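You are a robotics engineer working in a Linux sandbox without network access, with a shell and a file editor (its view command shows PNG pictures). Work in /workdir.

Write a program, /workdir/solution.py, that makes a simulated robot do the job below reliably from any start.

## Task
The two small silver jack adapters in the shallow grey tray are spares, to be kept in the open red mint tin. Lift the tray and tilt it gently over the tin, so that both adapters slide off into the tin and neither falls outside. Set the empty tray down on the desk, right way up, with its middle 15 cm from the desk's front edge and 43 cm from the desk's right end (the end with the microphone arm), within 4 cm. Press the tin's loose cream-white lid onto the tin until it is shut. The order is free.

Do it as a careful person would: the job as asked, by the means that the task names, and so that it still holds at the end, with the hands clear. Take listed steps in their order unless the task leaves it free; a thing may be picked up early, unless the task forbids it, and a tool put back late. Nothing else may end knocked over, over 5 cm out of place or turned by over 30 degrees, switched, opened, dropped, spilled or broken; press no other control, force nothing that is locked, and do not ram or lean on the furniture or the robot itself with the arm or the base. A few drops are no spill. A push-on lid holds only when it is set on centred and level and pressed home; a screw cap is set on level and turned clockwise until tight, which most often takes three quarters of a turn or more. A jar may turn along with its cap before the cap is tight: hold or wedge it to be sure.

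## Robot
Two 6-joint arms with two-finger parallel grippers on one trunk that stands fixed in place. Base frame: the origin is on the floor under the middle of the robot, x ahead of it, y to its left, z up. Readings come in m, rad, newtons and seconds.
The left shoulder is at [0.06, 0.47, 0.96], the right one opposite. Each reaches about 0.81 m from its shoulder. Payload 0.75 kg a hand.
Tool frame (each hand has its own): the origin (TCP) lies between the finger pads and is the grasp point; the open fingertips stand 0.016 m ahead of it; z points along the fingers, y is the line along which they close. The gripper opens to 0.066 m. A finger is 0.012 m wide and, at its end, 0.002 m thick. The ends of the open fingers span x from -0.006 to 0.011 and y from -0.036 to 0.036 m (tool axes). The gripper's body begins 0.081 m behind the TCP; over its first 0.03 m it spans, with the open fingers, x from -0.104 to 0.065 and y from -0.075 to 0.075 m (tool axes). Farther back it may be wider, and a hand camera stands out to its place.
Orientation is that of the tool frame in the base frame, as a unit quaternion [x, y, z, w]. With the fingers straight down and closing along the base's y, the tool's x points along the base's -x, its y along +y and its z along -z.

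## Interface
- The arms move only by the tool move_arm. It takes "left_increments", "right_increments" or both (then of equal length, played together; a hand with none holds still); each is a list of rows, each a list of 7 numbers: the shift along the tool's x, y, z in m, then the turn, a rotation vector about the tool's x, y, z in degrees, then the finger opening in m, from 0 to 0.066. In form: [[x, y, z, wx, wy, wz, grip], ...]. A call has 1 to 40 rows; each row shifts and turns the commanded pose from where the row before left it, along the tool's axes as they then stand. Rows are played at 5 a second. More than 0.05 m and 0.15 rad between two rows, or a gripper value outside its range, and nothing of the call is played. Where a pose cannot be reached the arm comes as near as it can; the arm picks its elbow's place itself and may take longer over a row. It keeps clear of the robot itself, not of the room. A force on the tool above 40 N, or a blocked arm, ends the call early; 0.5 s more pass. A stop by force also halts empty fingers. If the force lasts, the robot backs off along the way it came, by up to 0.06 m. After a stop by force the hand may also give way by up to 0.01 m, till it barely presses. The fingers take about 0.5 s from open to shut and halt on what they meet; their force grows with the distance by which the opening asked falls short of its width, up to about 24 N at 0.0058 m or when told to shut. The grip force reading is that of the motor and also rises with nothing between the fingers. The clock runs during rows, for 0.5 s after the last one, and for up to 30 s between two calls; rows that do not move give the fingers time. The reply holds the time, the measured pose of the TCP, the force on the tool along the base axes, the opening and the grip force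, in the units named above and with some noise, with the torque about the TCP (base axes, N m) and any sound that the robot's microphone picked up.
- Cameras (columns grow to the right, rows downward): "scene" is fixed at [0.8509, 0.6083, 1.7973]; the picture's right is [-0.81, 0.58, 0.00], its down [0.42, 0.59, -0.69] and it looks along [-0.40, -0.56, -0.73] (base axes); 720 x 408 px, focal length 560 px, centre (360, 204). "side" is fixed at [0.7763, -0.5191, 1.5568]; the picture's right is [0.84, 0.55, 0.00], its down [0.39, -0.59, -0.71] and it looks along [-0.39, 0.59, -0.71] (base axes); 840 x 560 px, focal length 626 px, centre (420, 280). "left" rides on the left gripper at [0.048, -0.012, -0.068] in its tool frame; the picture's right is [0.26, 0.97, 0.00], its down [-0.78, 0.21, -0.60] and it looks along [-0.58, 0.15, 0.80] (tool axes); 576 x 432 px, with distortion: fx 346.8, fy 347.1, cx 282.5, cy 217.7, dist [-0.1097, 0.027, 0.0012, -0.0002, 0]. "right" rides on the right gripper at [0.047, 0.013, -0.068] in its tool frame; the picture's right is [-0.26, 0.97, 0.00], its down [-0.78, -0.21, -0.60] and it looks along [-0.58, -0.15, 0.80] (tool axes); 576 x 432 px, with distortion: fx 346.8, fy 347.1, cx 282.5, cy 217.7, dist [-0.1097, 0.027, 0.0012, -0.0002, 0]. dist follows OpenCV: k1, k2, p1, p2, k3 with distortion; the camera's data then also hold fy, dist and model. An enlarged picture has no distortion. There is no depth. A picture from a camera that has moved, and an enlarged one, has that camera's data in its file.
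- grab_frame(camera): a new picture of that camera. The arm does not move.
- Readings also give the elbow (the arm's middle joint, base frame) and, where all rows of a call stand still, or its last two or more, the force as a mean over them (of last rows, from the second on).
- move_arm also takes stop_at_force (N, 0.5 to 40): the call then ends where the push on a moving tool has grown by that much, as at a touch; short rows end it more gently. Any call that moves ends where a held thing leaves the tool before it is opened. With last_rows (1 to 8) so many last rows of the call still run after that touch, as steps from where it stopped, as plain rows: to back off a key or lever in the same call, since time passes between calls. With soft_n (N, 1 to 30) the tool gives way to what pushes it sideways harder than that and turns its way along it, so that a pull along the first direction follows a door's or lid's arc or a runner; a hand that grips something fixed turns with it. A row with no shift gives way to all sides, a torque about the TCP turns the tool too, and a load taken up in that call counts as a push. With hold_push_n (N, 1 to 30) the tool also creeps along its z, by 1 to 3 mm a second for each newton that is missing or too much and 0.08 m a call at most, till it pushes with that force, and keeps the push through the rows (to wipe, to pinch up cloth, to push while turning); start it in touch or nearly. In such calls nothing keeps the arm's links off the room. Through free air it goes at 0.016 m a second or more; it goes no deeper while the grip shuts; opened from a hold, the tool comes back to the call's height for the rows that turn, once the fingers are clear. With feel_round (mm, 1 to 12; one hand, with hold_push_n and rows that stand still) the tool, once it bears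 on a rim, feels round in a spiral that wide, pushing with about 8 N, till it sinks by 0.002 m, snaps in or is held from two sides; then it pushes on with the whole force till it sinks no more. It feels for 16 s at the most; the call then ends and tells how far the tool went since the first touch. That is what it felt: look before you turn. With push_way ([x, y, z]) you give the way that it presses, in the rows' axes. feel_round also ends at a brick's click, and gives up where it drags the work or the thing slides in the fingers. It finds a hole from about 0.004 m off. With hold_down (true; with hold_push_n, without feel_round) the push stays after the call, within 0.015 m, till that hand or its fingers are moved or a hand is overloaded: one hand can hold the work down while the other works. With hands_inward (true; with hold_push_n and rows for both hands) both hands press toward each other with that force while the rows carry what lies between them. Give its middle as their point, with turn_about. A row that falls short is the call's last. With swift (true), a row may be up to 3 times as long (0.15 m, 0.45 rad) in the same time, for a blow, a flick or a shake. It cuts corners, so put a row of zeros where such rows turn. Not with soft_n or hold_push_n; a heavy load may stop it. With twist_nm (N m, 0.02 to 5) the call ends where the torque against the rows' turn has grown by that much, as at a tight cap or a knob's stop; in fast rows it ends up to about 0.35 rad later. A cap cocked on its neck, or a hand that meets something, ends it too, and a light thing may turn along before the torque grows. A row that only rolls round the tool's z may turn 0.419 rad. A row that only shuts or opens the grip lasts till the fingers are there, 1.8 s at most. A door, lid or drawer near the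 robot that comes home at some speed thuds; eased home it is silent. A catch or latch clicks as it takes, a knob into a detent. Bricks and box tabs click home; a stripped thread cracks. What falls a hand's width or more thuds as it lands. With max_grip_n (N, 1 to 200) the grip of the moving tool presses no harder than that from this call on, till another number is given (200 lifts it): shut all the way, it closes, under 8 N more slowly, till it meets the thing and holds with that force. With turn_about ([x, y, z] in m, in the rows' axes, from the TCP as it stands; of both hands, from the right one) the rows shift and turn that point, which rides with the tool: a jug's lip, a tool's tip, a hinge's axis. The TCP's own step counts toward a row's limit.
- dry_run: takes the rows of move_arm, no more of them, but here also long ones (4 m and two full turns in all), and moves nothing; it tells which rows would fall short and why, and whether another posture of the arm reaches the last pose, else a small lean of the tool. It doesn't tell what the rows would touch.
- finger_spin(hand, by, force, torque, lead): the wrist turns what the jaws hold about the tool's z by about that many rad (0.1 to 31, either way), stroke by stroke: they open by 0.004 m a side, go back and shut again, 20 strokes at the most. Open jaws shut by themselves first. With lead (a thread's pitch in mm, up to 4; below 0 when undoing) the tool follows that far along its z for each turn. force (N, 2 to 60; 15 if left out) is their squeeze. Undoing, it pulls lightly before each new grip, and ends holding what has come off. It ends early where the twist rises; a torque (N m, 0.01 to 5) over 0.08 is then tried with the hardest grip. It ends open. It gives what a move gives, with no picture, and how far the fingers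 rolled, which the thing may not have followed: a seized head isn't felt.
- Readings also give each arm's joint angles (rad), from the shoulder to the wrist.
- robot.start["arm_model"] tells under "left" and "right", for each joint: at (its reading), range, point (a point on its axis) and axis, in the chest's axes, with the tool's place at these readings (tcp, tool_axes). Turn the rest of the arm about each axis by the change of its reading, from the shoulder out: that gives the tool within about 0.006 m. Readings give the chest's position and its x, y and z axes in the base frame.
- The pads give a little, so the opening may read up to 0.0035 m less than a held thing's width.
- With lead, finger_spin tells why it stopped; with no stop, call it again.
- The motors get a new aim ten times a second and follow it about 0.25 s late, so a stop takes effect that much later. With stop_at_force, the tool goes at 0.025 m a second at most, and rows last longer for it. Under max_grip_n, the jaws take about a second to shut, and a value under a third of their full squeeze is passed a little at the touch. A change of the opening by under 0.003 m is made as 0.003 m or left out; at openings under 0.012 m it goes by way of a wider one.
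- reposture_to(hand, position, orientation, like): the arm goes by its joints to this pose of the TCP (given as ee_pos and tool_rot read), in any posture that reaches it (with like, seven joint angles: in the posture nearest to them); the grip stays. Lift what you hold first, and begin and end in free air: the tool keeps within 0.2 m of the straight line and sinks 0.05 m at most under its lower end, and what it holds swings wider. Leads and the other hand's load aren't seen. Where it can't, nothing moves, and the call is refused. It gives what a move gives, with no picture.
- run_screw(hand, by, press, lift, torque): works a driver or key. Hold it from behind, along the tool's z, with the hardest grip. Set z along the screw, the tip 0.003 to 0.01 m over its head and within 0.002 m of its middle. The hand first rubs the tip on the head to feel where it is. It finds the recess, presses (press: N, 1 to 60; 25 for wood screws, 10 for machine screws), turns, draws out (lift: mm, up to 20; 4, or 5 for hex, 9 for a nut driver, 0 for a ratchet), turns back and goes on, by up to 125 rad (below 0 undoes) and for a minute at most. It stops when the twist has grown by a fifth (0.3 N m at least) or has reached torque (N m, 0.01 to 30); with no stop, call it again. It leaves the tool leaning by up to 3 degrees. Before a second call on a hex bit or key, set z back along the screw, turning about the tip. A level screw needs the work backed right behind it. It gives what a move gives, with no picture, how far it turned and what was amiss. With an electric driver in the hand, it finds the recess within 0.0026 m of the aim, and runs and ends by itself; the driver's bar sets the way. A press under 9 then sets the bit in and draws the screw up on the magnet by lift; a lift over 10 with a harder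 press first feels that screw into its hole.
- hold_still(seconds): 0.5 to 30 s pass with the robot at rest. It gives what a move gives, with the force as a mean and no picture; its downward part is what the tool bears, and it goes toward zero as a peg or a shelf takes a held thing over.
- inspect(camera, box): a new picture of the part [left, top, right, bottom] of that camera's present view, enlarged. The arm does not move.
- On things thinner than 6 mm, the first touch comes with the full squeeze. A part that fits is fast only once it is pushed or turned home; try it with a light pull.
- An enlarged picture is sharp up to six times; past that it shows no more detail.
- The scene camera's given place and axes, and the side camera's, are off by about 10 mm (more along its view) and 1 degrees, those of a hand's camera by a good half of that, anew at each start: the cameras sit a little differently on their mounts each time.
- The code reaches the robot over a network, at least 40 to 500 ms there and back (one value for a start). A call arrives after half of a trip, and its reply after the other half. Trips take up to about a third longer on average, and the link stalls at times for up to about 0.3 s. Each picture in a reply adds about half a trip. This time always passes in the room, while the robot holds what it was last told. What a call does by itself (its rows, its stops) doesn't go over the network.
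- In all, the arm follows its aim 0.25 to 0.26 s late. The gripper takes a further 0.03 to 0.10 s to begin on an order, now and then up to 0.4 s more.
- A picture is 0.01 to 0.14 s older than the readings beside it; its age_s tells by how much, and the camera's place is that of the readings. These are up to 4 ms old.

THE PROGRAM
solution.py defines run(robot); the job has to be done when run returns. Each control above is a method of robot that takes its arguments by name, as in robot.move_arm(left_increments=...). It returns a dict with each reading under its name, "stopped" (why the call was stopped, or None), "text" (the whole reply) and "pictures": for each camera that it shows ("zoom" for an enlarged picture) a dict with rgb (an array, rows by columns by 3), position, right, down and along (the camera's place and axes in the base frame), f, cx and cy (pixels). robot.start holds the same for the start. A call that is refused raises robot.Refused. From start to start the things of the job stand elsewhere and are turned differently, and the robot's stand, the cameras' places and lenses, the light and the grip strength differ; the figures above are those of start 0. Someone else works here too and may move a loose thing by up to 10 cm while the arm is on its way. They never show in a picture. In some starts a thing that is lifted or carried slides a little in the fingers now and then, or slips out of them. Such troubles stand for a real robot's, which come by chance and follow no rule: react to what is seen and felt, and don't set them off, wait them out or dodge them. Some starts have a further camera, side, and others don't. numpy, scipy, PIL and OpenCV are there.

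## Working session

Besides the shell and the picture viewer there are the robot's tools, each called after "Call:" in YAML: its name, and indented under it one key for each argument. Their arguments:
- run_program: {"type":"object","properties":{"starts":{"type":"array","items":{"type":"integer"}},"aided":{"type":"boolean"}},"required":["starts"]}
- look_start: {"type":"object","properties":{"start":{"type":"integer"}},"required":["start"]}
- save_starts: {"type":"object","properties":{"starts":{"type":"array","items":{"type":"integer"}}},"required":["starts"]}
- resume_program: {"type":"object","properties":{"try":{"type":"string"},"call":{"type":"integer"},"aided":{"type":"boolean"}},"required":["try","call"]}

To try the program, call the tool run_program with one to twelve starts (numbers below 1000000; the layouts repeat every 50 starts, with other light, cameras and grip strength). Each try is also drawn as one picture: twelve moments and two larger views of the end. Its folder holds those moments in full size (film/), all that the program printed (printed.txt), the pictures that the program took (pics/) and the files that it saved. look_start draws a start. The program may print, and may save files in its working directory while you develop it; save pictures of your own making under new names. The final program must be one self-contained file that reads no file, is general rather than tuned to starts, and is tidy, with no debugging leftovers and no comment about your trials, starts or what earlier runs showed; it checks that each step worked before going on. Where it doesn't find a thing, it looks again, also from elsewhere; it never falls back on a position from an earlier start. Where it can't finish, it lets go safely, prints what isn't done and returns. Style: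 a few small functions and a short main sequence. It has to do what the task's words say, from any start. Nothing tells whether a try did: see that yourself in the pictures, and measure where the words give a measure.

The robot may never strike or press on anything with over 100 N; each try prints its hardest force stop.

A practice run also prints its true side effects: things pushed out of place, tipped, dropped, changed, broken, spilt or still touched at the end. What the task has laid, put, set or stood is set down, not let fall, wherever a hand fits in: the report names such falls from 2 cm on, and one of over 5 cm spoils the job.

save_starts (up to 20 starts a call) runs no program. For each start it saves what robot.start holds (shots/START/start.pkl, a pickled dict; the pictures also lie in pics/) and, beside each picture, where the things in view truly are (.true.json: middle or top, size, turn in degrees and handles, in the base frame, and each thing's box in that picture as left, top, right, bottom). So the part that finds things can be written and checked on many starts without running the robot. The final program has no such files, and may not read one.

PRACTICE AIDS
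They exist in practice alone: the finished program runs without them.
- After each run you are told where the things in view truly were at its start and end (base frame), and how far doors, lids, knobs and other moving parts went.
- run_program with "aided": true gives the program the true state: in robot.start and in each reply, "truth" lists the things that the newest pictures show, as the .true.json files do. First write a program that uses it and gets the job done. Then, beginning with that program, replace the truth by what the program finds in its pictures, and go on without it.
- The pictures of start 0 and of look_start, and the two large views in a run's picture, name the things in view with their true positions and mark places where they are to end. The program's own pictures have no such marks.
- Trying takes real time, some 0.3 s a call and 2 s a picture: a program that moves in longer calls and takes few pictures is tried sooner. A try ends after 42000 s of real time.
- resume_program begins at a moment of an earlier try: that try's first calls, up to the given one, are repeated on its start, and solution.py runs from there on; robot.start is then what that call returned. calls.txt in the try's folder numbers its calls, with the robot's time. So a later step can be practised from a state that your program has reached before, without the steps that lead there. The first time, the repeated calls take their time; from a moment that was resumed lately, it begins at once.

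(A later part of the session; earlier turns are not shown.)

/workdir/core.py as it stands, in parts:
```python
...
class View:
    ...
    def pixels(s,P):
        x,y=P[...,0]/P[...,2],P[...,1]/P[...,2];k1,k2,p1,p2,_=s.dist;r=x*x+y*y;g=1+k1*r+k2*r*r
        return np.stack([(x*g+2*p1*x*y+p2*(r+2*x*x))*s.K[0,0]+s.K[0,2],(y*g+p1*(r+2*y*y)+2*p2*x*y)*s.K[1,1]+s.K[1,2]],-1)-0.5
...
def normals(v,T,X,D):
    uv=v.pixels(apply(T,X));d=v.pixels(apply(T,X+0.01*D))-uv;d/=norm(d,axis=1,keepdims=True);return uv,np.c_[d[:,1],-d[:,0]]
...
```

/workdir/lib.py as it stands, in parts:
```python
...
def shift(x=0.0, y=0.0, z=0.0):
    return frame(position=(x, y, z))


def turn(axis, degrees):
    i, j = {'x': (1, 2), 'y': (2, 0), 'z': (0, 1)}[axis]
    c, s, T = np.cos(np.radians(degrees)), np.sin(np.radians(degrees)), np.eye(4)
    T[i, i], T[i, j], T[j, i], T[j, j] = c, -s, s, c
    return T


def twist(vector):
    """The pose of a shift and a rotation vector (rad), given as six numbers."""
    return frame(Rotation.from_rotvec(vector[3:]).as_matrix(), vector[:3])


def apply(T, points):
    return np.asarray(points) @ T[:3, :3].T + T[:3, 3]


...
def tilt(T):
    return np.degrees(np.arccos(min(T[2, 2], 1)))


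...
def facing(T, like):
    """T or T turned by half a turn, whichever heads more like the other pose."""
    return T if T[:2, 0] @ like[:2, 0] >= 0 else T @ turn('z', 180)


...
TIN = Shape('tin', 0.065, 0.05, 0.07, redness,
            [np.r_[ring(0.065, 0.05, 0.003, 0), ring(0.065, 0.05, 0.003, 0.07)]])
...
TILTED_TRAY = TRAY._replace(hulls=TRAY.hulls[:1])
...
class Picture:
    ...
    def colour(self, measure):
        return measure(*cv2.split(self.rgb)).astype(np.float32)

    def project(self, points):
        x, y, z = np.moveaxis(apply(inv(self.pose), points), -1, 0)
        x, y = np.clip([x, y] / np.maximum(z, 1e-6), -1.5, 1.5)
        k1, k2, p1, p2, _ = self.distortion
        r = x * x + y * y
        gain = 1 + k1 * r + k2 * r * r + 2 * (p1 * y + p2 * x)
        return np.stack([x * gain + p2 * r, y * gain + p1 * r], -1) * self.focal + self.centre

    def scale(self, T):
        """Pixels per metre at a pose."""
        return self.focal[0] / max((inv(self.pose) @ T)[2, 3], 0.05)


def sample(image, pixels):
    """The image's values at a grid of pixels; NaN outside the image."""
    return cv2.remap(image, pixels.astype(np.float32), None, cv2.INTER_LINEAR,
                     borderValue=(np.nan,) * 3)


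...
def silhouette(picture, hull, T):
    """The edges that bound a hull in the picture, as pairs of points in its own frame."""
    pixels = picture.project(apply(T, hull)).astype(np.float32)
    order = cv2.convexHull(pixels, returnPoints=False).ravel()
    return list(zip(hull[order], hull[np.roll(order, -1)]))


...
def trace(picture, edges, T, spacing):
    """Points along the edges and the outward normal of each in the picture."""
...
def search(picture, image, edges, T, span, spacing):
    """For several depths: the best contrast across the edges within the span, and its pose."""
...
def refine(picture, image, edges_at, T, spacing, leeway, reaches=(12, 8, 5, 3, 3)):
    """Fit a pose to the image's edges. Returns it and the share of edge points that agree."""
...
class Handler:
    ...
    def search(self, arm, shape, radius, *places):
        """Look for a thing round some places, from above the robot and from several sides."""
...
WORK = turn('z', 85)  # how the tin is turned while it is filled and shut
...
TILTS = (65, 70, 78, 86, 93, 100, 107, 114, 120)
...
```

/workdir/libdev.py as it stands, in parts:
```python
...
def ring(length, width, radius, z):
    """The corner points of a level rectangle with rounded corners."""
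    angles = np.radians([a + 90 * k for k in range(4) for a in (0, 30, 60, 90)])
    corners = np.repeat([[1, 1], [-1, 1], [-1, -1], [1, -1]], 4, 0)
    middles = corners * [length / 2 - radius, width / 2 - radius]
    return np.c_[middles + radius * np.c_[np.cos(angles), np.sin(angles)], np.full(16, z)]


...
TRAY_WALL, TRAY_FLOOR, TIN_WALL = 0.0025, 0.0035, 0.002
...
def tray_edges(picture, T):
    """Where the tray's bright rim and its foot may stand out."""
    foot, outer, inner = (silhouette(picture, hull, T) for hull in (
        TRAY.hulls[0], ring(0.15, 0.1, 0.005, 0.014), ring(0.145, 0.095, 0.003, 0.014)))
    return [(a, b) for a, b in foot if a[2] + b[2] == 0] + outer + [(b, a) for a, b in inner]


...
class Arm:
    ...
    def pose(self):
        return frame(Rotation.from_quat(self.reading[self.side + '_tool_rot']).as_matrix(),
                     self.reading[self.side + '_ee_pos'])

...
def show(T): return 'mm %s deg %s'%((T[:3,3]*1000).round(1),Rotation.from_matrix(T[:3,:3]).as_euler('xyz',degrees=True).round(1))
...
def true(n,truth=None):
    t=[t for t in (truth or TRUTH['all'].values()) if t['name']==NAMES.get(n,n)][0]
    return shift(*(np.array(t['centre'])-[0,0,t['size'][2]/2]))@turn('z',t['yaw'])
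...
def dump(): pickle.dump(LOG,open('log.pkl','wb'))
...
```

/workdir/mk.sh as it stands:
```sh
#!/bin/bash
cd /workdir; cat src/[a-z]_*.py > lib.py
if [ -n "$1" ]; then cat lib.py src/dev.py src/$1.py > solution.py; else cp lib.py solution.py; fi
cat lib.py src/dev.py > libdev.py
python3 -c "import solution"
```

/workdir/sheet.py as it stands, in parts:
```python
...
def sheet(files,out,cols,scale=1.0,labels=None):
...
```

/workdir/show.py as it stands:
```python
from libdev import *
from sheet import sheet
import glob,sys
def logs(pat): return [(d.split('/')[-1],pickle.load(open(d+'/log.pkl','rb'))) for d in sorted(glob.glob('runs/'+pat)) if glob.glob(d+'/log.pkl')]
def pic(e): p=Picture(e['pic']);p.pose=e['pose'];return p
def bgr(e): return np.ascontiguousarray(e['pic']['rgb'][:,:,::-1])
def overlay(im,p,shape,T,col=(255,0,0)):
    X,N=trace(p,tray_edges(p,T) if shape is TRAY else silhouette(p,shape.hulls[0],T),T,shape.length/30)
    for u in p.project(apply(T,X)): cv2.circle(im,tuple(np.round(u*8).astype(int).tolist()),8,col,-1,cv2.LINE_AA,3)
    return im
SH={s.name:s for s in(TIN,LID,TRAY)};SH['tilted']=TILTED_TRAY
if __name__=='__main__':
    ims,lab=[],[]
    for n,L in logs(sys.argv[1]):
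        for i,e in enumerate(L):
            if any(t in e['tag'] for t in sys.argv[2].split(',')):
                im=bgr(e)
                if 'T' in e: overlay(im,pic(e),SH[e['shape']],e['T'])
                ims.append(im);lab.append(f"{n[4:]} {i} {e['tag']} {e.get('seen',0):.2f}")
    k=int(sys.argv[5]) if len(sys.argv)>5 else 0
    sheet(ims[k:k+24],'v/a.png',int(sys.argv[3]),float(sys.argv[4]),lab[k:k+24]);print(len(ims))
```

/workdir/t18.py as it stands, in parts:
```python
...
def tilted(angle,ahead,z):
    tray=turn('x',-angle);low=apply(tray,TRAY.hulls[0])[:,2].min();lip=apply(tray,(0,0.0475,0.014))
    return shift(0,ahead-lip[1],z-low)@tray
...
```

```bash
cd /workdir; cat t43.py; cat t42.py; cat sheet.py; ./mk.sh log; cat > t45.py <<'E'
from show import *
ims=[];lab=[]
n,L=logs('037_start'+sys.argv[1])[0]
for i,e in enumerate(L):
    if e['tag']=='view' and e['angle'] in (65,86,100,120):
        im=bgr(e);ims.append(im);lab.append(f"{e['view']} {e['angle']}")
o=np.argsort(lab,kind='stable')
sheet([ims[k] for k in o],'v/a.png',4,.6,[lab[k] for k in o])
E
python3 t45.py 39
```

```text
import pickle,sys,numpy as np,warnings;warnings.simplefilter('ignore')
F=pickle.load(open(sys.argv[1],'rb'))
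def ev(label,f,v=False):
    E=[];bad=[]
    for name,k,err,q,fe,d in F:
        s=np.array([f(a,b,c) for a,b,c in zip(q,fe,d)]);i=s.argmax();n=np.linalg.norm(err,axis=1)
        E.append(n[i])
        if n[i]>12: bad.append((name,k,int(n[i]),int(n.min())))
    E=np.array(E);print(label,len(E),'med %.1f p90 %.1f >8: %d >12: %d >20: %d'%(np.median(E),np.percentile(E,90),(E>8).sum(),(E>12).sum(),(E>20).sum()),bad if v else '')
def con(fe,n,c,lo=None): return np.clip(np.nan_to_num(fe[:,1]-np.nanmax(fe[:,2:n],1)),-c if lo is None else lo,c).mean()/c
ev('q',lambda q,fe,d:q,1)
for n in (3,5,7,9):
    for c in (.15,.3):
        ev(f'q+con {n} {c}',lambda q,fe,d:q+con(fe,n,c))
        ev(f'  q+2con {n} {c}',lambda q,fe,d:q+2*con(fe,n,c))
ev('best',lambda q,fe,d:q+con(fe,7,.3),1)
from show import *
C,R=pickle.load(open('v/tilted.pkl','rb'))
LIP=(0,.0475,.014)
def feats(p,im,shape,T):
    pts,nr=trace(p,silhouette(p,shape.hulls[0],T),T,shape.length/48);px=p.project(apply(T,pts));s=p.scale(T)
    d=np.r_[-.003,-.0015,.0015,.003,.005,.007,.009,.012,.015]*s
    return sample(im,px[:,None]+d[:,None]*nr[:,None])
F=[]
for (name,e,ref,*_,Ts),r in zip(C,R):
    p=pic(e);im=p.colour(greyness)
    for k,(g,cs) in enumerate(r):
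        err=[apply(inv(Ts),apply(T,LIP))-apply(inv(Ts),apply(ref,LIP)) for T,q in cs]
        F.append((name,k,np.array(err)*1000,np.array([q for T,q in cs]),[feats(p,im,TILTED_TRAY,T) for T,q in cs],np.array([norm((T-g)[:3,3]) for T,q in cs])))
pickle.dump(F,open('v/tf.pkl','wb'))
import sys,cv2,numpy as np
def sheet(files,out,cols,scale=1.0,labels=None):
    ims=[cv2.imread(f) if isinstance(f,str) else f for f in files]
    ims=[cv2.resize(i,None,fx=scale,fy=scale,interpolation=cv2.INTER_AREA if scale<1 else cv2.INTER_CUBIC) for i in ims]
    h=max(i.shape[0] for i in ims); w=max(i.shape[1] for i in ims)
    rows=(len(ims)+cols-1)//cols
    S=np.zeros((rows*h,cols*w,3),np.uint8)
    for k,i in enumerate(ims):
        r,c=divmod(k,cols); S[r*h:r*h+i.shape[0],c*w:c*w+i.shape[1]]=i
        l=labels[k] if labels else (files[k][-28:] if isinstance(files[k],str) else str(k))
        cv2.putText(S,l,(c*w+3,r*h+14),0,0.45,(0,0,0),3);cv2.putText(S,l,(c*w+3,r*h+14),0,0.45,(0,255,255),1)
    cv2.imwrite(out,S)
if __name__=='__main__':
    sheet(sys.argv[4:],sys.argv[1],int(sys.argv[2]),float(sys.argv[3]))
```

View /workdir/v/a.png

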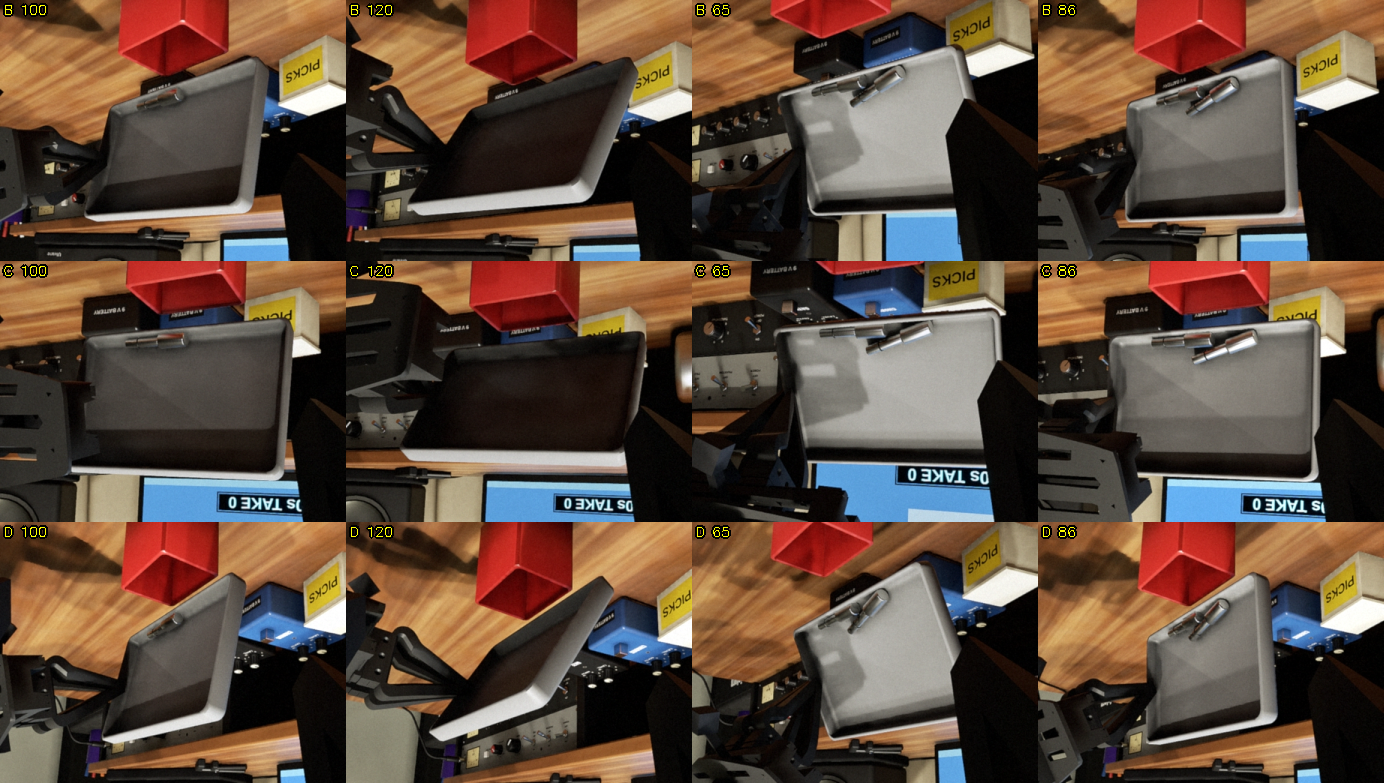

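```bash
cd /workdir; cat > t46.py <<'E'
from show import *
from multiprocessing import Pool
import warnings;warnings.simplefilter('ignore')
def cands(picture,shape,guess,span,turns=(0,),axis='z',sway=.08):
    image,spacing=picture.colour(shape.colour),shape.length/12;leeway=(.03,.03,.03,sway,sway,sway);hull=shape.hulls[0]
    starts=[s for T in (guess@turn(axis,a) for a in turns) for s in search(picture,image,silhouette(picture,hull,T),T,span,spacing)]
    out=[]
    for _,T in sorted(starts,key=lambda s:-s[0])[:4+3*len(turns[:4])]:
        T,q=refine(picture,image,lambda T:silhouette(picture,hull,T),T,spacing/4,leeway)
        pts,nr=trace(picture,silhouette(picture,hull,T),T,shape.length/48);px=picture.project(apply(T,pts));d=np.r_[-.0015,.0015,.003,.005,.007,.009]*picture.scale(T)
        f=sample(image,px[:,None]+d[:,None]*nr[:,None])
        out.append((T,q,np.clip(np.nan_to_num(f[:,0]-np.nanmax(f[:,1:],1)),-.15,.15).mean()/.15))
    return out
def job(a):
    n,i,e=a;rng=np.random.default_rng(i)
    pt=pic(e['tinpic']);ct=cands(pt,TIN,e['tin'],.01);tin=max(ct,key=lambda c:c[1]+c[2])[0]
    t=e['truth']['badge blank tray'];tt=facing(true('tin',list(e['truth'].values())),WORK)
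    tray=shift(*apply(inv(tt),t['centre']))@turn('x',-t['tilt'])@shift(z=-.007)
    p=pic(e);R=[]
    for k in range(2):
        g=shift(*rng.normal(0,.004 if e['angle']>65 else .011,3))@tin@tray@twist(np.r_[0,0,0,rng.normal(0,.03,3)])
        R.append((g,cands(p,TILTED_TRAY,g,.015 if e['angle']>65 else .03,(-10,0,10,20),'x')))
    return dict(n=n,i=i,view=e['view'],angle=e['angle'],ct=ct,tin=tin,tray=tray,R=R,tt=tt)
if __name__=='__main__':
    J=[(n,i,e) for n,L in logs('037*') for i,e in enumerate(L) if e['tag']=='view']
    with Pool(2) as P: out=P.map(job,J)
    pickle.dump(out,open('v/views.pkl','wb'));print(len(out))
E
time python3 t46.py
cat > t47.py <<'E'
from show import *
O=pickle.load(open('v/views.pkl','rb'));LIP=(0,.0475,.014)
def ev(label,f,v=False):
    for view in 'BCD':
        E=[];A=[];bad=[]
        for o in O:
            if o['view']!=view: continue
            for g,cs in o['R']:
                T=max(cs,key=lambda c:f(c[1],c[2],norm(apply(c[0],LIP)-apply(g,LIP))/(1 if o['angle']>65 else 2.5)))[0]
                e=(apply(inv(o['tin'])@T,LIP)-apply(o['tray'],LIP))*1000;E.append(e);A.append(o['angle'])
                if norm(e)>10: bad.append((o['n'][9:],o['i'],o['angle'],e.round().astype(int).tolist()))
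        E=np.array(E);n=norm(E,axis=1)
        print(label,view,len(E),'median',np.median(E,0).round(1),'mad',(1.48*np.median(np.abs(E-np.median(E,0)),0)).round(1),'>6: %d >10: %d >20: %d'%((n>6).sum(),(n>10).sum(),(n>20).sum()),bad if v else '')
ev('q',lambda q,c,d:q)
ev('q+c',lambda q,c,d:q+c,1)
ev('q+c-d',lambda q,c,d:q+c-.15*(d/.01)**2,1)
E
python3 t47.py
```

```text
126
q B 108 median [ 0.  -0.4  1.8] mad [2.9 3.3 1.6] >6: 36 >10: 28 >20: 18 
q C 72 median [0.8 0.6 2. ] mad [2.4 5.2 2.3] >6: 36 >10: 22 >20: 2 
q D 72 median [-0.4  0.4  3.7] mad [3.4 2.2 1.9] >6: 26 >10: 8 >20: 3 
q+c B 108 median [ 0.  -0.2  1.9] mad [3.  3.  1.7] >6: 35 >10: 26 >20: 19 [('0', 2, 65, [-22, -30, -9]), ('0', 2, 65, [-16, -23, -4]), ('0', 3, 70, [-18, -23, -11]), ('0', 3, 70, [-17, -22, -10]), ('0', 6, 78, [7, 5, 12]), ('0', 7, 86, [13, 21, 15]), ('18', 2, 65, [-17, -40, -17]), ('18', 2, 65, [-10, -26, -11]), ('18', 6, 78, [-7, -14, -6]), ('18', 7, 86, [-5, -14, -5]), ('18', 16, 107, [-5, -10, -2]), ('20', 20, 120, [1, 8, 6]), ('25', 2, 65, [-14, -28, -9]), ('25', 3, 70, [-13, -17, -6]), ('25', 3, 70, [4, 8, 6]), ('25', 6, 78, [-20, -28, -15]), ('25', 7, 86, [-14, -24, -12]), ('38', 2, 65, [-20, -27, -11]), ('38', 2, 65, [-21, -28, -12]), ('38', 3, 70, [-20, -23, -12]), ('38', 3, 70, [-19, -27, -15]), ('38', 6, 78, [7, 11, 8]), ('39', 2, 65, [-21, -41, -20]), ('39', 2, 65, [-18, -42, -21]), ('39', 3, 70, [-23, -31, -15]), ('39', 6, 78, [-16, -28, -15])]
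q+c C 72 median [1.  0.6 2. ] mad [3.  6.9 2.4] >6: 37 >10: 23 >20: 7 [('0', 1, 65, [-2, -15, 4]), ('0', 1, 65, [-2, -14, 4]), ('0', 8, 86, [5, 12, 7]), ('0', 8, 86, [3, 14, 8]), ('0', 12, 100, [6, 17, 9]), ('18', 5, 78, [10, 11, 5]), ('18', 5, 78, [10, 12, 5]), ('18', 8, 86, [-2, -34, -12]), ('18', 12, 100, [13, 8, 4]), ('18', 19, 120, [2, -11, -2]), ('20', 1, 65, [2, 8, 9]), ('20', 1, 65, [2, 9, 9]), ('20', 12, 100, [3, 14, 6]), ('20', 19, 120, [2, 23, 12]), ('20', 19, 120, [-3, -15, -6]), ('25', 1, 65, [0, -18, 1]), ('25', 5, 78, [1, -12, 0]), ('38', 5, 78, [-6, -14, -1]), ('38', 12, 100, [20, 17, 6]), ('38', 19, 120, [-6, -14, -4]), ('39', 1, 65, [-11, -36, -9]), ('39', 1, 65, [-20, -8, 3]), ('39', 19, 120, [-1, -25, -7])]
q+c D 72 median [-0.4  0.6  3.7] mad [4.1 2.  1.9] >6: 26 >10: 8 >20: 2 [('0', 14, 107, [3, 14, 11]), ('20', 18, 120, [-24, 1, 9]), ('25', 4, 78, [11, 12, 10]), ('25', 18, 120, [13, 16, 20]), ('38', 14, 107, [11, 1, 8]), ('38', 18, 120, [-11, -7, -5]), ('39', 9, 86, [10, 8, 6]), ('39', 18, 120, [-2, 8, 14])]
q+c-d B 108 median [ 0.3 -0.   2. ] mad [2.7 2.7 1.5] >6: 31 >10: 18 >20: 2 [('0', 2, 65, [-22, -30, -9]), ('0', 2, 65, [-8, -4, 6]), ('0', 3, 70, [-14, -7, 1]), ('0', 6, 78, [4, 0, 12]), ('0', 7, 86, [-6, -12, -5]), ('18', 2, 65, [12, -8, -3]), ('18', 7, 86, [-5, -13, -5]), ('18', 16, 107, [-5, -10, -2]), ('20', 20, 120, [1, 8, 6]), ('25', 2, 65, [-14, -28, -9]), ('25', 3, 70, [-9, -7, 2]), ('25', 3, 70, [4, 8, 6]), ('25', 6, 78, [-6, -8, -13]), ('38', 3, 70, [-17, -9, -2]), ('38', 3, 70, [6, 10, 7]), ('38', 6, 78, [7, 11, 8]), ('39', 2, 65, [9, -16, -7]), ('39', 2, 65, [11, 7, 5])]
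q+c-d C 72 median [0.9 1.5 2.5] mad [2.3 3.9 1.9] >6: 28 >10: 12 >20: 1 [('0', 1, 65, [-2, -15, 4]), ('0', 1, 65, [-1, -11, 5]), ('0', 8, 86, [5, 12, 7]), ('0', 8, 86, [5, 13, 7]), ('0', 12, 100, [5, 0, 9]), ('18', 12, 100, [13, 8, 4]), ('18', 19, 120, [2, -11, -2]), ('20', 1, 65, [2, 8, 9]), ('20', 1, 65, [2, 9, 9]), ('38', 12, 100, [15, 13, 6]), ('38', 19, 120, [-5, -9, -2]), ('39', 19, 120, [0, -13, -3])]
q+c-d D 72 median [-0.5  0.5  3.5] mad [4.1 2.1 1.9] >6: 26 >10: 7 >20: 0 [('0', 14, 107, [3, 14, 11]), ('18', 14, 107, [-11, -11, -5]), ('25', 18, 120, [-5, 6, 9]), ('38', 14, 107, [-10, -5, 0]), ('38', 14, 107, [11, 1, 8]), ('38', 18, 120, [4, 5, 10]), ('39', 18, 120, [-2, 8, 14])]
real	0m44.093s
user	1m25.563s
sys	0m0.456s
```

```bash
cd /workdir; cat > t48.py <<'E'
from show import *
O=pickle.load(open('v/views.pkl','rb'));LL=dict(logs('037*'));ims=[];lab=[]
for key in sys.argv[1].split(','):
    s,i=key.split(':');o=[o for o in O if o['n']=='037_start'+s and o['i']==int(i)][0];e=LL[o['n']][int(i)]
    p=pic(e);im=bgr(e).copy();T=max(o['R'][0][1],key=lambda c:c[1]+c[2])[0]
    overlay(im,p,TILTED_TRAY,o['tin']@o['tray'],(0,255,0));overlay(im,p,TILTED_TRAY,T,(255,0,255));ims.append(im);lab.append(key)
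    ims.append(cv2.cvtColor(np.uint8(np.clip(p.colour(greyness)*255,0,255)),cv2.COLOR_GRAY2BGR));lab.append('')
sheet(ims,'v/a.png',4,.68,lab)
E
python3 t48.py 0:2,18:2,25:6,38:3,39:2,18:7
```

```text
(no output)
```

View /workdir/v/a.png

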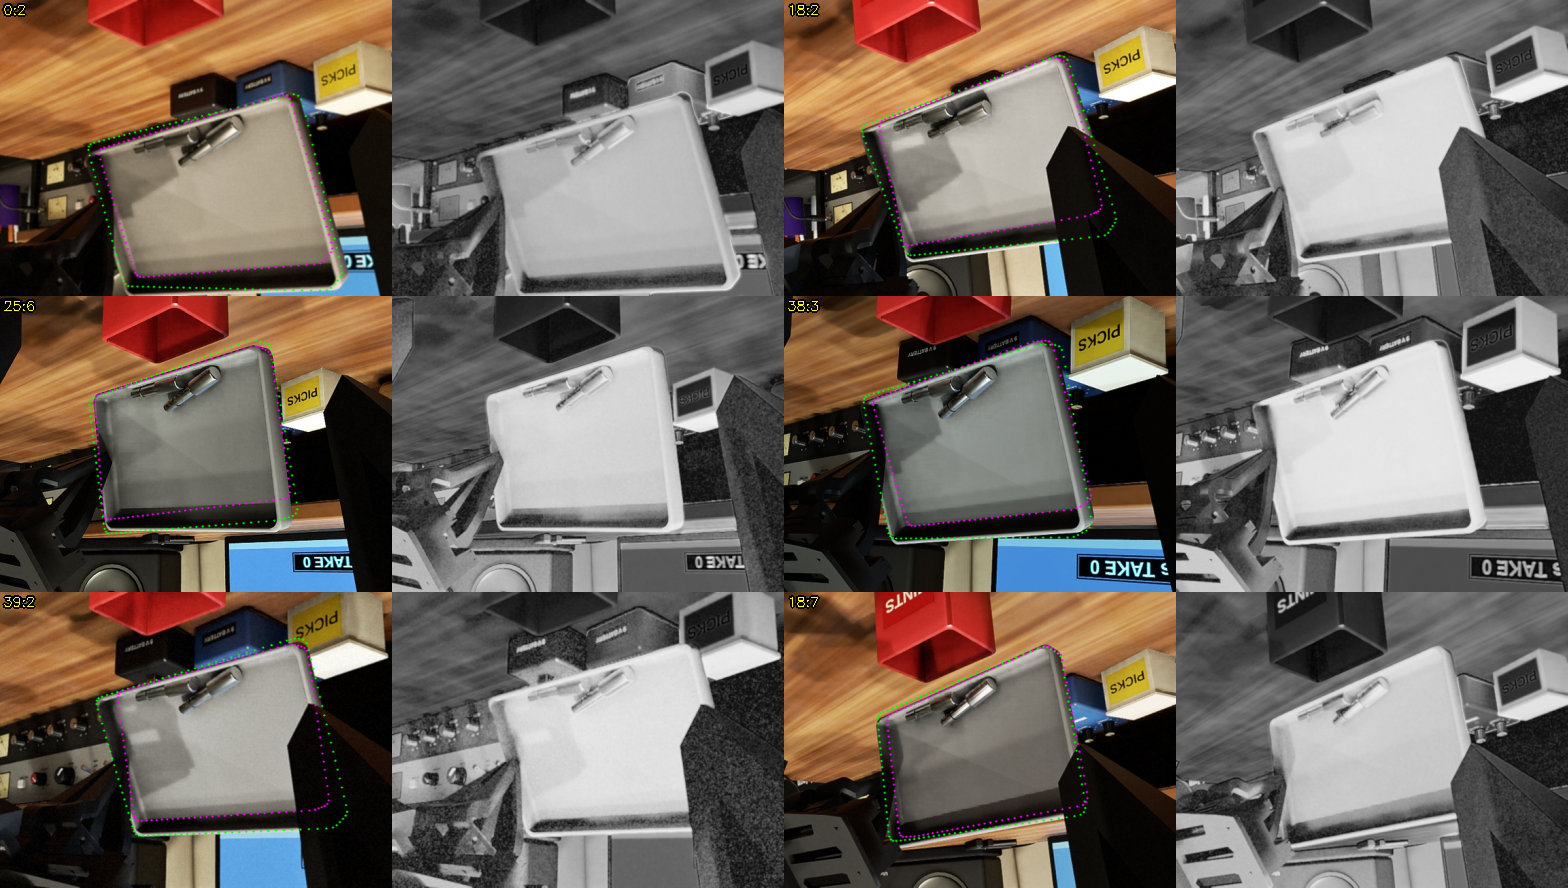

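```bash
cd /workdir; cat t41.py | head -40; cat > t49.py <<'E'
from show import *
import libdev
from multiprocessing import Pool
import warnings;warnings.simplefilter('ignore')
LIP=(0,.0475,.014)
def nearest_edges(image, pixels, normals, reach):
    steps = np.arange(-reach - 3, reach + 3.1, 0.5)
    profiles = sample(image, pixels[:, None] + steps[:, None] * normals[:, None])
    slopes = np.nan_to_num(-2 * gaussian_filter1d(profiles, 1.5, axis=1, order=1, mode='nearest'))
    if slopes.ndim==3: slopes=norm(slopes,axis=2)
    k = 6 + np.argmax(slopes[:, 6:-6] * (1 - 0.4 * (steps[6:-6] / reach) ** 2), 1)
    a, b, c = (slopes[np.arange(len(k)), k + i] for i in (-1, 0, 1))
    offsets = steps[k] + np.clip(0.25 * (a - c) / np.minimum(a - 2 * b + c, -1e-9), -0.5, 0.5)
    return pixels + offsets[:, None] * normals, (b > 0.015) * np.clip(b / 0.05, 0, 1)
libdev.nearest_edges=nearest_edges
def all_edges(p,T):
    eye=apply(inv(T),p.pose[:3,3]);fl=ring(.145,.095,.003,TRAY_FLOOR)
    floor=[(a,b) for a,b in zip(fl,np.roll(fl,-1,0)) if np.cross(b-a,eye-a)[2]>0]
    return tray_edges(p,T)+floor
def cases():
    out=[]
    O=pickle.load(open('v/views.pkl','rb'));LL=dict(logs('037*'))
    for o in O:
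        e=LL[o['n']][o['i']]
        out.append(dict(name=o['n'][9:]+':%d'%o['i'],view=o['view'],angle=o['angle'],e=dict(pic=e['pic'],pose=e['pose']),ref=o['tin']@o['tray'],tin=o['tin'],R=o['R']))
    return out
def job(c):
    p=pic(c['e']);im=(.5*np.log(p.rgb+25)).astype(np.float32);R=[]
    lee=(.03,.03,.03,.08,.08,.08)
    for g,cs in c['R']:
        S=[T for T,_,_ in cs]+[g]
        out=[]
        for T in S:
            T2,q2=refine(p,im,lambda T:all_edges(p,T),T,.003,lee,(5,3,3))
            out.append((T2,q2))
        R.append(out)
    T2,q2=refine(p,im,lambda T:all_edges(p,T),c['ref'],.003,lee,(5,3,3))
    return dict({k:v for k,v in c.items() if k!='e'},R2=R,fromref=(T2,q2))
if __name__=='__main__':
    with Pool(2) as P: out=P.map(job,cases())
    pickle.dump(out,open('v/views2.pkl','wb'))
    for view in 'BCD':
        for lab,f in (('ref',lambda o:[o['fromref'][0]]),('best',lambda o:[max(r,key=lambda c:c[1])[0] for r in o['R2']])):
            E=[];bad=[]
            for o in out:
                if o['view']==view:
                    for T in f(o):
                        e=(apply(inv(o['tin'])@T,LIP)-apply(inv(o['tin'])@o['ref'],LIP))*1000;E.append(e)
                        if norm(e)>10: bad.append((o['name'],o['angle'],e.round().astype(int).tolist()))
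            E=np.array(E);n=norm(E,axis=1)
            print(lab,view,len(E),'median',np.median(E,0).round(1),'mad',(1.48*np.median(np.abs(E-np.median(E,0)),0)).round(1),'>6: %d >10: %d >20: %d'%((n>6).sum(),(n>10).sum(),(n>20).sum()),bad)
E
time python3 t49.py
```

```text
# cache candidates for tilted-tray fits
from show import *
from multiprocessing import Pool
cv2.setNumThreads(1)
def cands(picture,shape,guess,span,turns,axis,sway=.08):
    image,spacing=picture.colour(shape.colour),shape.length/12;hull=shape.hulls[0]
    leeway=(0.03,0.03,0.03,sway,sway,sway)
    starts=[s for T in (guess@turn(axis,a) for a in turns) for s in search(picture,image,silhouette(picture,hull,T),T,span,spacing)]
    return [refine(picture,image,lambda T:silhouette(picture,hull,T),T,spacing/4,leeway) for _,T in sorted(starts,key=lambda s:-s[0])[:4+3*len(turns[:4])]]
C=[]
for n,L in logs('0[2-9]*'):
    if n<'028': continue
    for i,e in enumerate(L):
        if e.get('shape')=='tilted' and L[i-1]['seen']>.4:
            tr=e['truth']['badge blank tray'];tin=facing(true('tin',e['truth'].values()),WORK);Ts=facing(L[i-1]['T'],WORK)
            c=apply(inv(tin),tr['centre']);ref=Ts@shift(*c)@turn('x',-tr['tilt'])@shift(z=-.007)
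            if tr['tilt']>50: C.append((n[1:3]+n[9:]+' %d'%i,dict(pic=e['pic'],pose=e['pose']),ref,e['guess'],e['span'],e['T'],Ts))
def job(k):
    name,e,ref,guess,span,T,Ts=C[k];p=pic(e);rng=np.random.default_rng(k);out=[]
    for g,s in ((guess,span),(shift(*rng.normal(0,.012,3))@ref@turn('x',rng.uniform(-12,4)),.03)):
        out.append((g,cands(p,TILTED_TRAY,g,s,(-10,0,10,20),'x')))
    return out
if __name__=='__main__':
    with Pool() as P: R=P.map(job,range(len(C)))
    pickle.dump((C,R),open('v/tilted.pkl','wb'));print(len(C))
ref B 54 median [0.  0.1 0.4] mad [1.  1.2 0.6] >6: 1 >10: 0 >20: 0 []
best B 108 median [0.  0.4 2.3] mad [4.  3.1 1.8] >6: 50 >10: 29 >20: 18 [('0:2', 65, [-13, -24, -6]), ('0:2', 65, [-11, -21, -5]), ('0:3', 70, [-12, -18, -7]), ('0:3', 70, [-12, -17, -7]), ('0:6', 78, [4, 1, 13]), ('0:7', 86, [13, 20, 15]), ('0:11', 100, [6, 16, 7]), ('18:2', 65, [-11, -29, -12]), ('18:6', 78, [-7, -16, -6]), ('18:7', 86, [-8, -25, -11]), ('18:10', 93, [11, 21, 15]), ('18:16', 107, [5, 14, 9]), ('20:2', 65, [-3, -14, -7]), ('20:2', 65, [-3, -14, -6]), ('25:2', 65, [-10, -17, -7]), ('25:2', 65, [-7, -14, -4]), ('25:3', 70, [-15, -27, -12]), ('25:11', 100, [9, 12, 4]), ('25:11', 100, [15, 1, 4]), ('38:2', 65, [-22, -30, -12]), ('38:3', 70, [-21, -26, -14]), ('38:3', 70, [-20, -25, -14]), ('38:6', 78, [-15, -20, -11]), ('39:2', 65, [-15, -29, -13]), ('39:2', 65, [10, 6, 5]), ('39:3', 70, [-11, -21, -9]), ('39:10', 93, [-13, -23, -2]), ('39:16', 107, [13, 20, 5]), ('39:20', 120, [11, 14, 3])]
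ref C 36 median [0.5 1.2 0.6] mad [0.6 1.1 0.4] >6: 0 >10: 0 >20: 0 []
best C 72 median [0.8 0.8 2. ] mad [2.9 6.6 3.2] >6: 37 >10: 30 >20: 8 [('0:1', 65, [-23, -51, -10]), ('0:1', 65, [-3, -21, 1]), ('0:5', 78, [2, 15, 8]), ('0:8', 86, [9, 29, 14]), ('0:8', 86, [3, 21, 11]), ('0:12', 100, [7, 36, 13]), ('0:12', 100, [10, 7, 5]), ('0:15', 107, [3, 13, 9]), ('0:19', 120, [3, 9, 6]), ('0:19', 120, [0, -11, -2]), ('18:1', 65, [0, -14, -3]), ('18:1', 65, [5, -9, -1]), ('18:5', 78, [-1, -11, -2]), ('18:8', 86, [7, 17, 9]), ('18:8', 86, [0, 12, 7]), ('18:12', 100, [13, 7, 4]), ('18:12', 100, [0, 10, 7]), ('18:19', 120, [1, -12, -2]), ('20:1', 65, [-3, -18, -3]), ('20:1', 65, [-3, -18, -3]), ('20:5', 78, [1, 10, 5]), ('20:12', 100, [2, 19, 8]), ('38:1', 65, [-3, -14, -3]), ('38:5', 78, [-5, -9, -12]), ('38:12', 100, [2, 16, 7]), ('38:15', 107, [-6, -9, -2]), ('38:19', 120, [0, 11, 6]), ('39:1', 65, [8, -7, 0]), ('39:1', 65, [-1, -19, -6]), ('39:19', 120, [0, -14, -4])]
ref D 36 median [-0.1 -0.1  0.5] mad [2.4 1.6 1.1] >6: 5 >10: 0 >20: 0 []
best D 72 median [-0.5 -0.1  3. ] mad [3.1 1.8 1.7] >6: 19 >10: 12 >20: 6 [('0:0', 65, [-8, -20, -10]), ('0:4', 78, [-18, -18, -12]), ('0:14', 107, [2, 14, 10]), ('18:9', 86, [-24, -25, -19]), ('20:14', 107, [-11, -15, 3]), ('20:18', 120, [-2, 15, 15]), ('25:18', 120, [15, 17, 20]), ('38:14', 107, [-14, 1, 10]), ('38:18', 120, [-9, -7, -5]), ('39:9', 86, [10, 7, 6]), ('39:14', 107, [-8, -6, -3]), ('39:18', 120, [11, 17, 22])]
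real	0m39.549s
user	1m16.644s
sys	0m0.240s
```

```bash
cd /workdir; cat > t50.py <<'E'
from t49 import *
out=pickle.load(open('v/views2.pkl','rb'));CS={c['name']:c for c in cases()}
def resp(p,im,T,d=1.5):
    pts,nr=trace(p,all_edges(p,T),T,.003);px=p.project(apply(T,pts))
    return np.nan_to_num(norm(sample(im,px[:,None]-d*nr[:,None])-sample(im,px[:,None]+d*nr[:,None]),axis=2))[:,0]
SC={'q2':lambda r,q:q,'clip.1':lambda r,q:np.minimum(r,.1).mean(),'clip.2':lambda r,q:np.minimum(r,.2).mean(),'clip.4':lambda r,q:np.minimum(r,.4).mean(),'sqrt':lambda r,q:np.sqrt(r).mean(),'mean':lambda r,q:r.mean()}
res={(k,v):[] for k in SC for v in 'BCD'}
for o in out:
    p=pic(CS[o['name']]['e']);im=(.5*np.log(p.rgb+25)).astype(np.float32)
    T0,q0=o['fromref'];r0=resp(p,im,T0)
    W=[(resp(p,im,T),q) for r in o['R2'] for T,q in r if norm(apply(T,LIP)-apply(o['ref'],LIP))>.008]
    for k,f in SC.items():
        if W: res[k,o['view']].append(f(r0,q0)/max(f(*w) for w in W))
for k,v in res.items(): print(k,len(v),(np.array(v)<1).sum(),np.percentile(v,[0,10,50]).round(2))
E
python3 t50.py
```

```text
('q2', 'B') 54 50 [0.6  0.71 0.84]
('q2', 'C') 36 33 [0.6  0.64 0.78]
('q2', 'D') 36 32 [0.53 0.68 0.83]
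('clip.1', 'B') 54 45 [0.82 0.86 0.95]
('clip.1', 'C') 36 26 [0.83 0.87 0.95]
('clip.1', 'D') 36 31 [0.63 0.73 0.92]
('clip.2', 'B') 54 44 [0.75 0.81 0.92]
('clip.2', 'C') 36 27 [0.76 0.83 0.92]
('clip.2', 'D') 36 31 [0.51 0.63 0.9 ]
('clip.4', 'B') 54 45 [0.66 0.77 0.89]
('clip.4', 'C') 36 27 [0.65 0.75 0.87]
('clip.4', 'D') 36 30 [0.41 0.59 0.88]
('sqrt', 'B') 54 48 [0.68 0.81 0.91]
('sqrt', 'C') 36 30 [0.71 0.76 0.9 ]
('sqrt', 'D') 36 30 [0.52 0.66 0.88]
('mean', 'B') 54 49 [0.51 0.65 0.8 ]
('mean', 'C') 36 31 [0.53 0.6  0.81]
('mean', 'D') 36 30 [0.31 0.48 0.77]
```

```bash
cd /workdir; cat > t51.py <<'E'
from t49 import *
out=pickle.load(open('v/views2.pkl','rb'));CS={c['name']:c for c in cases()};ims=[]
for o in out:
    if o['name'] in sys.argv[1].split(','):
        e=CS[o['name']]['e'];p=pic(e)
        for T in (o['fromref'][0],max(o['R2'][0],key=lambda c:c[1])[0]):
            im=cv2.resize(np.uint8(255*(bgr(e)/255.)**.6),None,fx=1.4,fy=1.4,interpolation=cv2.INTER_CUBIC)
            X,N=trace(p,all_edges(p,T),T,.006)
            for u in p.project(apply(T,X)): cv2.circle(im,tuple(np.round(((u+.5)*1.4-.5)*8).astype(int).tolist()),9,(0,255,0),-1,cv2.LINE_AA,3)
            ims.append(im)
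sheet(ims,'v/a.png',2,1)
E
python3 t51.py 25:6,39:11
```

```text
(no output)
```

View /workdir/v/a.png

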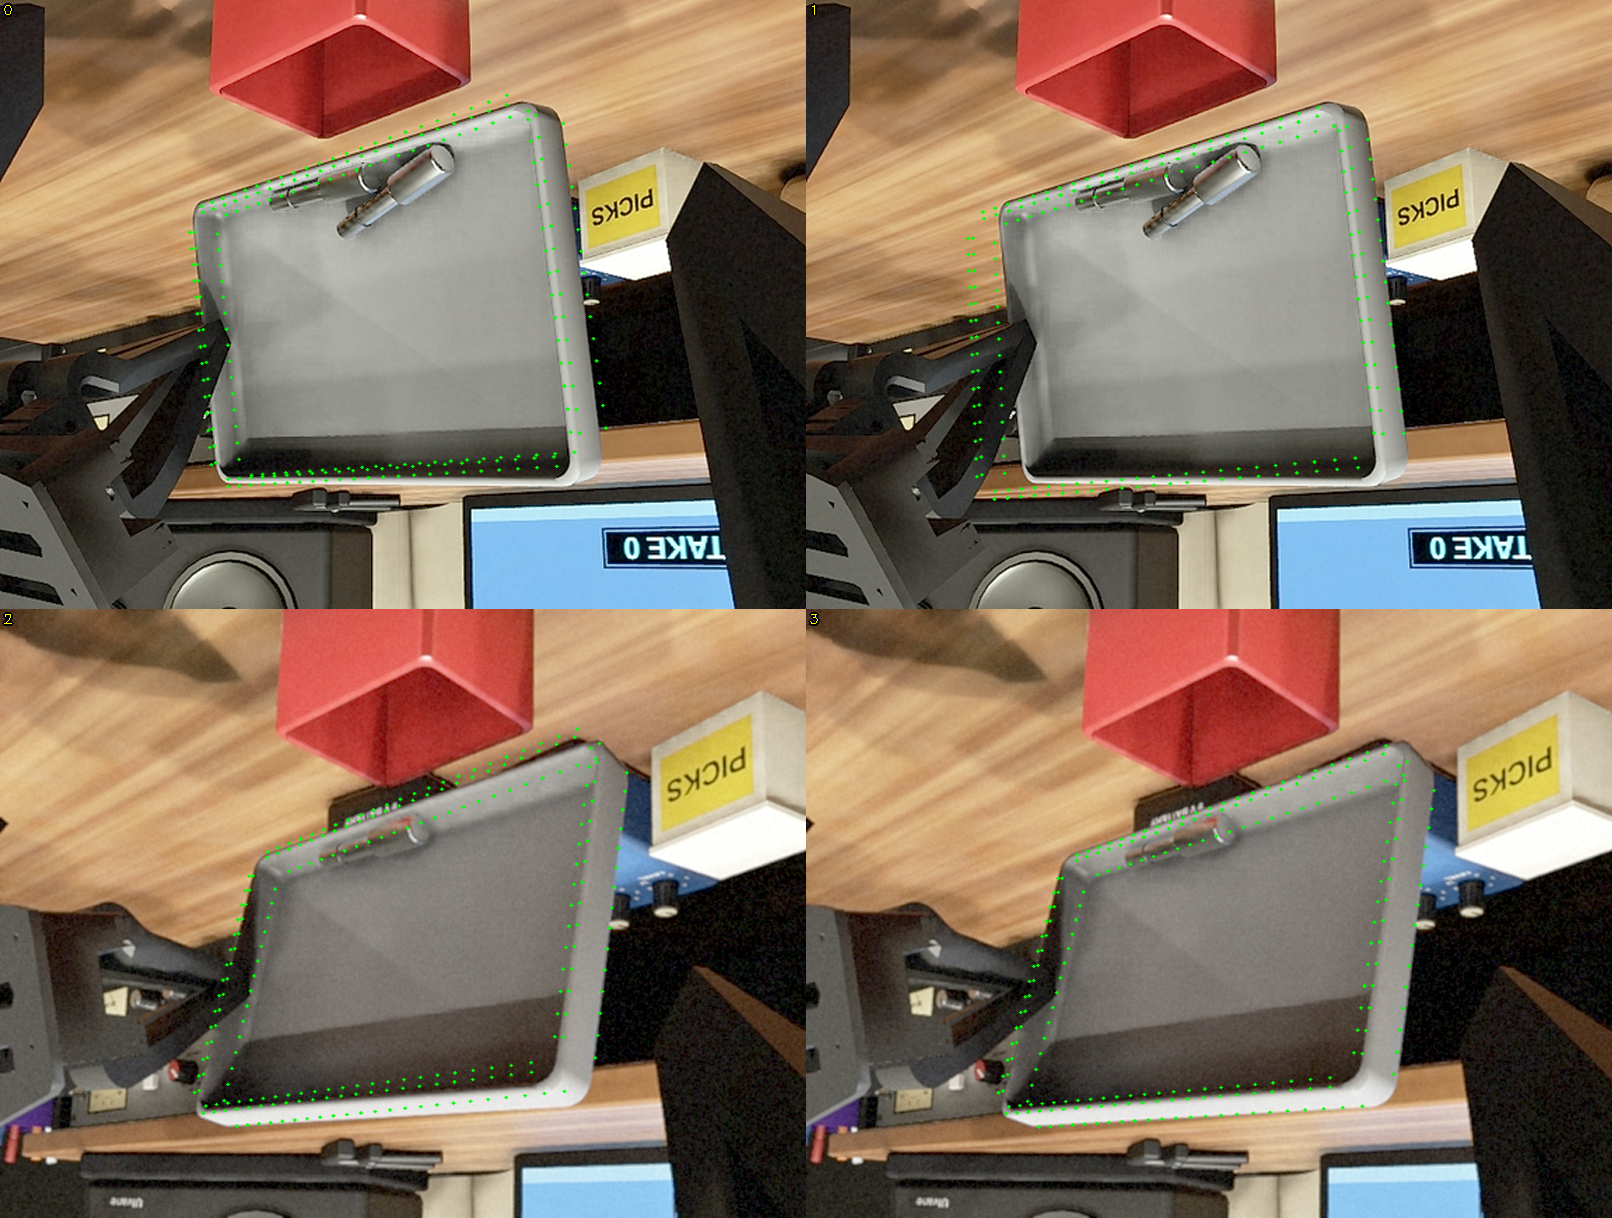

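```bash
cd /workdir; cat > t52.py <<'E'
from show import *
import warnings;warnings.simplefilter('ignore')
O=pickle.load(open('v/views.pkl','rb'));LIP=(0,.0475,.014)
rows={}
for lab,f in (('q',lambda q,c,d:q),('qc',lambda q,c,d:q+c),('qcd',lambda q,c,d:q+c-.15*(d/.01)**2)):
    for o in O:
        for g,cs in o['R']:
            T=max(cs,key=lambda c:f(c[1],c[2],norm(apply(c[0],LIP)-apply(g,LIP))/(1 if o['angle']>65 else 2.5)))[0]
            rows.setdefault((lab,o['view'],o['angle']),[]).append(norm(apply(inv(o['tin'])@T,LIP)-apply(o['tray'],LIP)-(0,0,.002))*1000)
C,R=pickle.load(open('v/tilted.pkl','rb'));F=pickle.load(open('v/tf.pkl','rb'))
ang={c[0]:tilt(inv(c[6])@c[2]) for c in C}
for name,k,err,q,fe,d in F:
    a=TILTS[np.argmin(np.abs(np.array(TILTS)-ang[name]))]
    c=np.array([np.clip(np.nan_to_num(f[:,1]-np.nanmax(f[:,2:7],1)),-.15,.15).mean()/.15 for f in fe])
    for lab,s in (('q',q),('qc',q+c),('qcd',q+c-.15*(d/(.01 if k==0 else .025))**2)):
        rows.setdefault((lab,'A',a),[]).append(norm(err[s.argmax()]-(0,0,2)))
for lab in ('q','qc','qcd'):
  for v in 'ADB':
    print(lab,v,' | '.join('%d: %d/%d %.0f %.0f'%(a,(np.array(rows[lab,v,a])>8).sum(),len(rows[lab,v,a]),np.median(rows[lab,v,a]),max(rows[lab,v,a])) for a in TILTS if (lab,v,a) in rows))
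for n,L in logs('037*'):
    t={e['view']:e['tin'] for e in L if e['tag']=='view'};print(n,show(inv(t['D'])@t['B']))
E
python3 t52.py
```

```text
q A 65: 21/44 7 35 | 70: 8/34 3 30 | 78: 6/42 3 43 | 86: 2/40 3 54 | 93: 10/40 4 87 | 100: 8/40 5 109 | 107: 7/38 5 122 | 114: 6/38 6 24 | 120: 8/34 6 10
q D 65: 1/12 3 28 | 78: 0/12 3 5 | 86: 1/12 3 14 | 100: 1/12 4 9 | 107: 3/12 6 17 | 120: 5/12 6 27
q B 65: 9/12 33 51 | 70: 7/12 16 37 | 78: 5/12 4 38 | 86: 3/12 3 15 | 93: 1/12 3 27 | 100: 2/12 2 11 | 107: 2/12 3 12 | 114: 0/12 2 7 | 120: 1/12 3 9
qc A 65: 9/44 4 27 | 70: 4/34 3 27 | 78: 3/42 3 37 | 86: 2/40 3 39 | 93: 9/40 4 36 | 100: 8/40 5 75 | 107: 8/38 5 122 | 114: 6/38 6 24 | 120: 8/34 5 10
qc D 65: 0/12 3 5 | 78: 1/12 4 18 | 86: 1/12 4 14 | 100: 1/12 3 9 | 107: 3/12 6 17 | 120: 6/12 7 27
qc B 65: 9/12 35 51 | 70: 7/12 16 42 | 78: 5/12 5 38 | 86: 3/12 3 32 | 93: 0/12 3 6 | 100: 1/12 2 8 | 107: 2/12 3 12 | 114: 0/12 2 7 | 120: 2/12 3 9
qcd A 65: 13/44 4 27 | 70: 6/34 3 27 | 78: 6/42 3 45 | 86: 3/40 3 34 | 93: 9/40 4 62 | 100: 8/40 5 81 | 107: 8/38 5 114 | 114: 6/38 5 24 | 120: 6/34 4 10
qcd D 65: 0/12 3 5 | 78: 0/12 3 5 | 86: 0/12 3 7 | 100: 2/12 4 9 | 107: 5/12 7 17 | 120: 4/12 6 14
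qcd B 65: 7/12 9 39 | 70: 6/12 7 19 | 78: 3/12 4 18 | 86: 2/12 3 15 | 93: 0/12 3 6 | 100: 1/12 2 8 | 107: 1/12 3 12 | 114: 0/12 2 7 | 120: 1/12 3 9
037_start0 mm [ 8.1 -3.5 -4.1] deg [ 0.3 -1.2  0.6]
037_start18 mm [10.3 -0.2 -8.1] deg [ 0.2 -1.1  0.8]
037_start20 mm [ 2.8 -0.9 -0.3] deg [ 0.1 -0.5  0.1]
037_start25 mm [-10.2  16.1  -0.1] deg [ 1.7  0.5 -1.7]
037_start38 mm [ 11.1 -16.6   2.6] deg [-1.1 -1.5  1.9]
037_start39 mm [ 6.3 -3.5 -1.5] deg [-0.2 -0.9  0.5]
```

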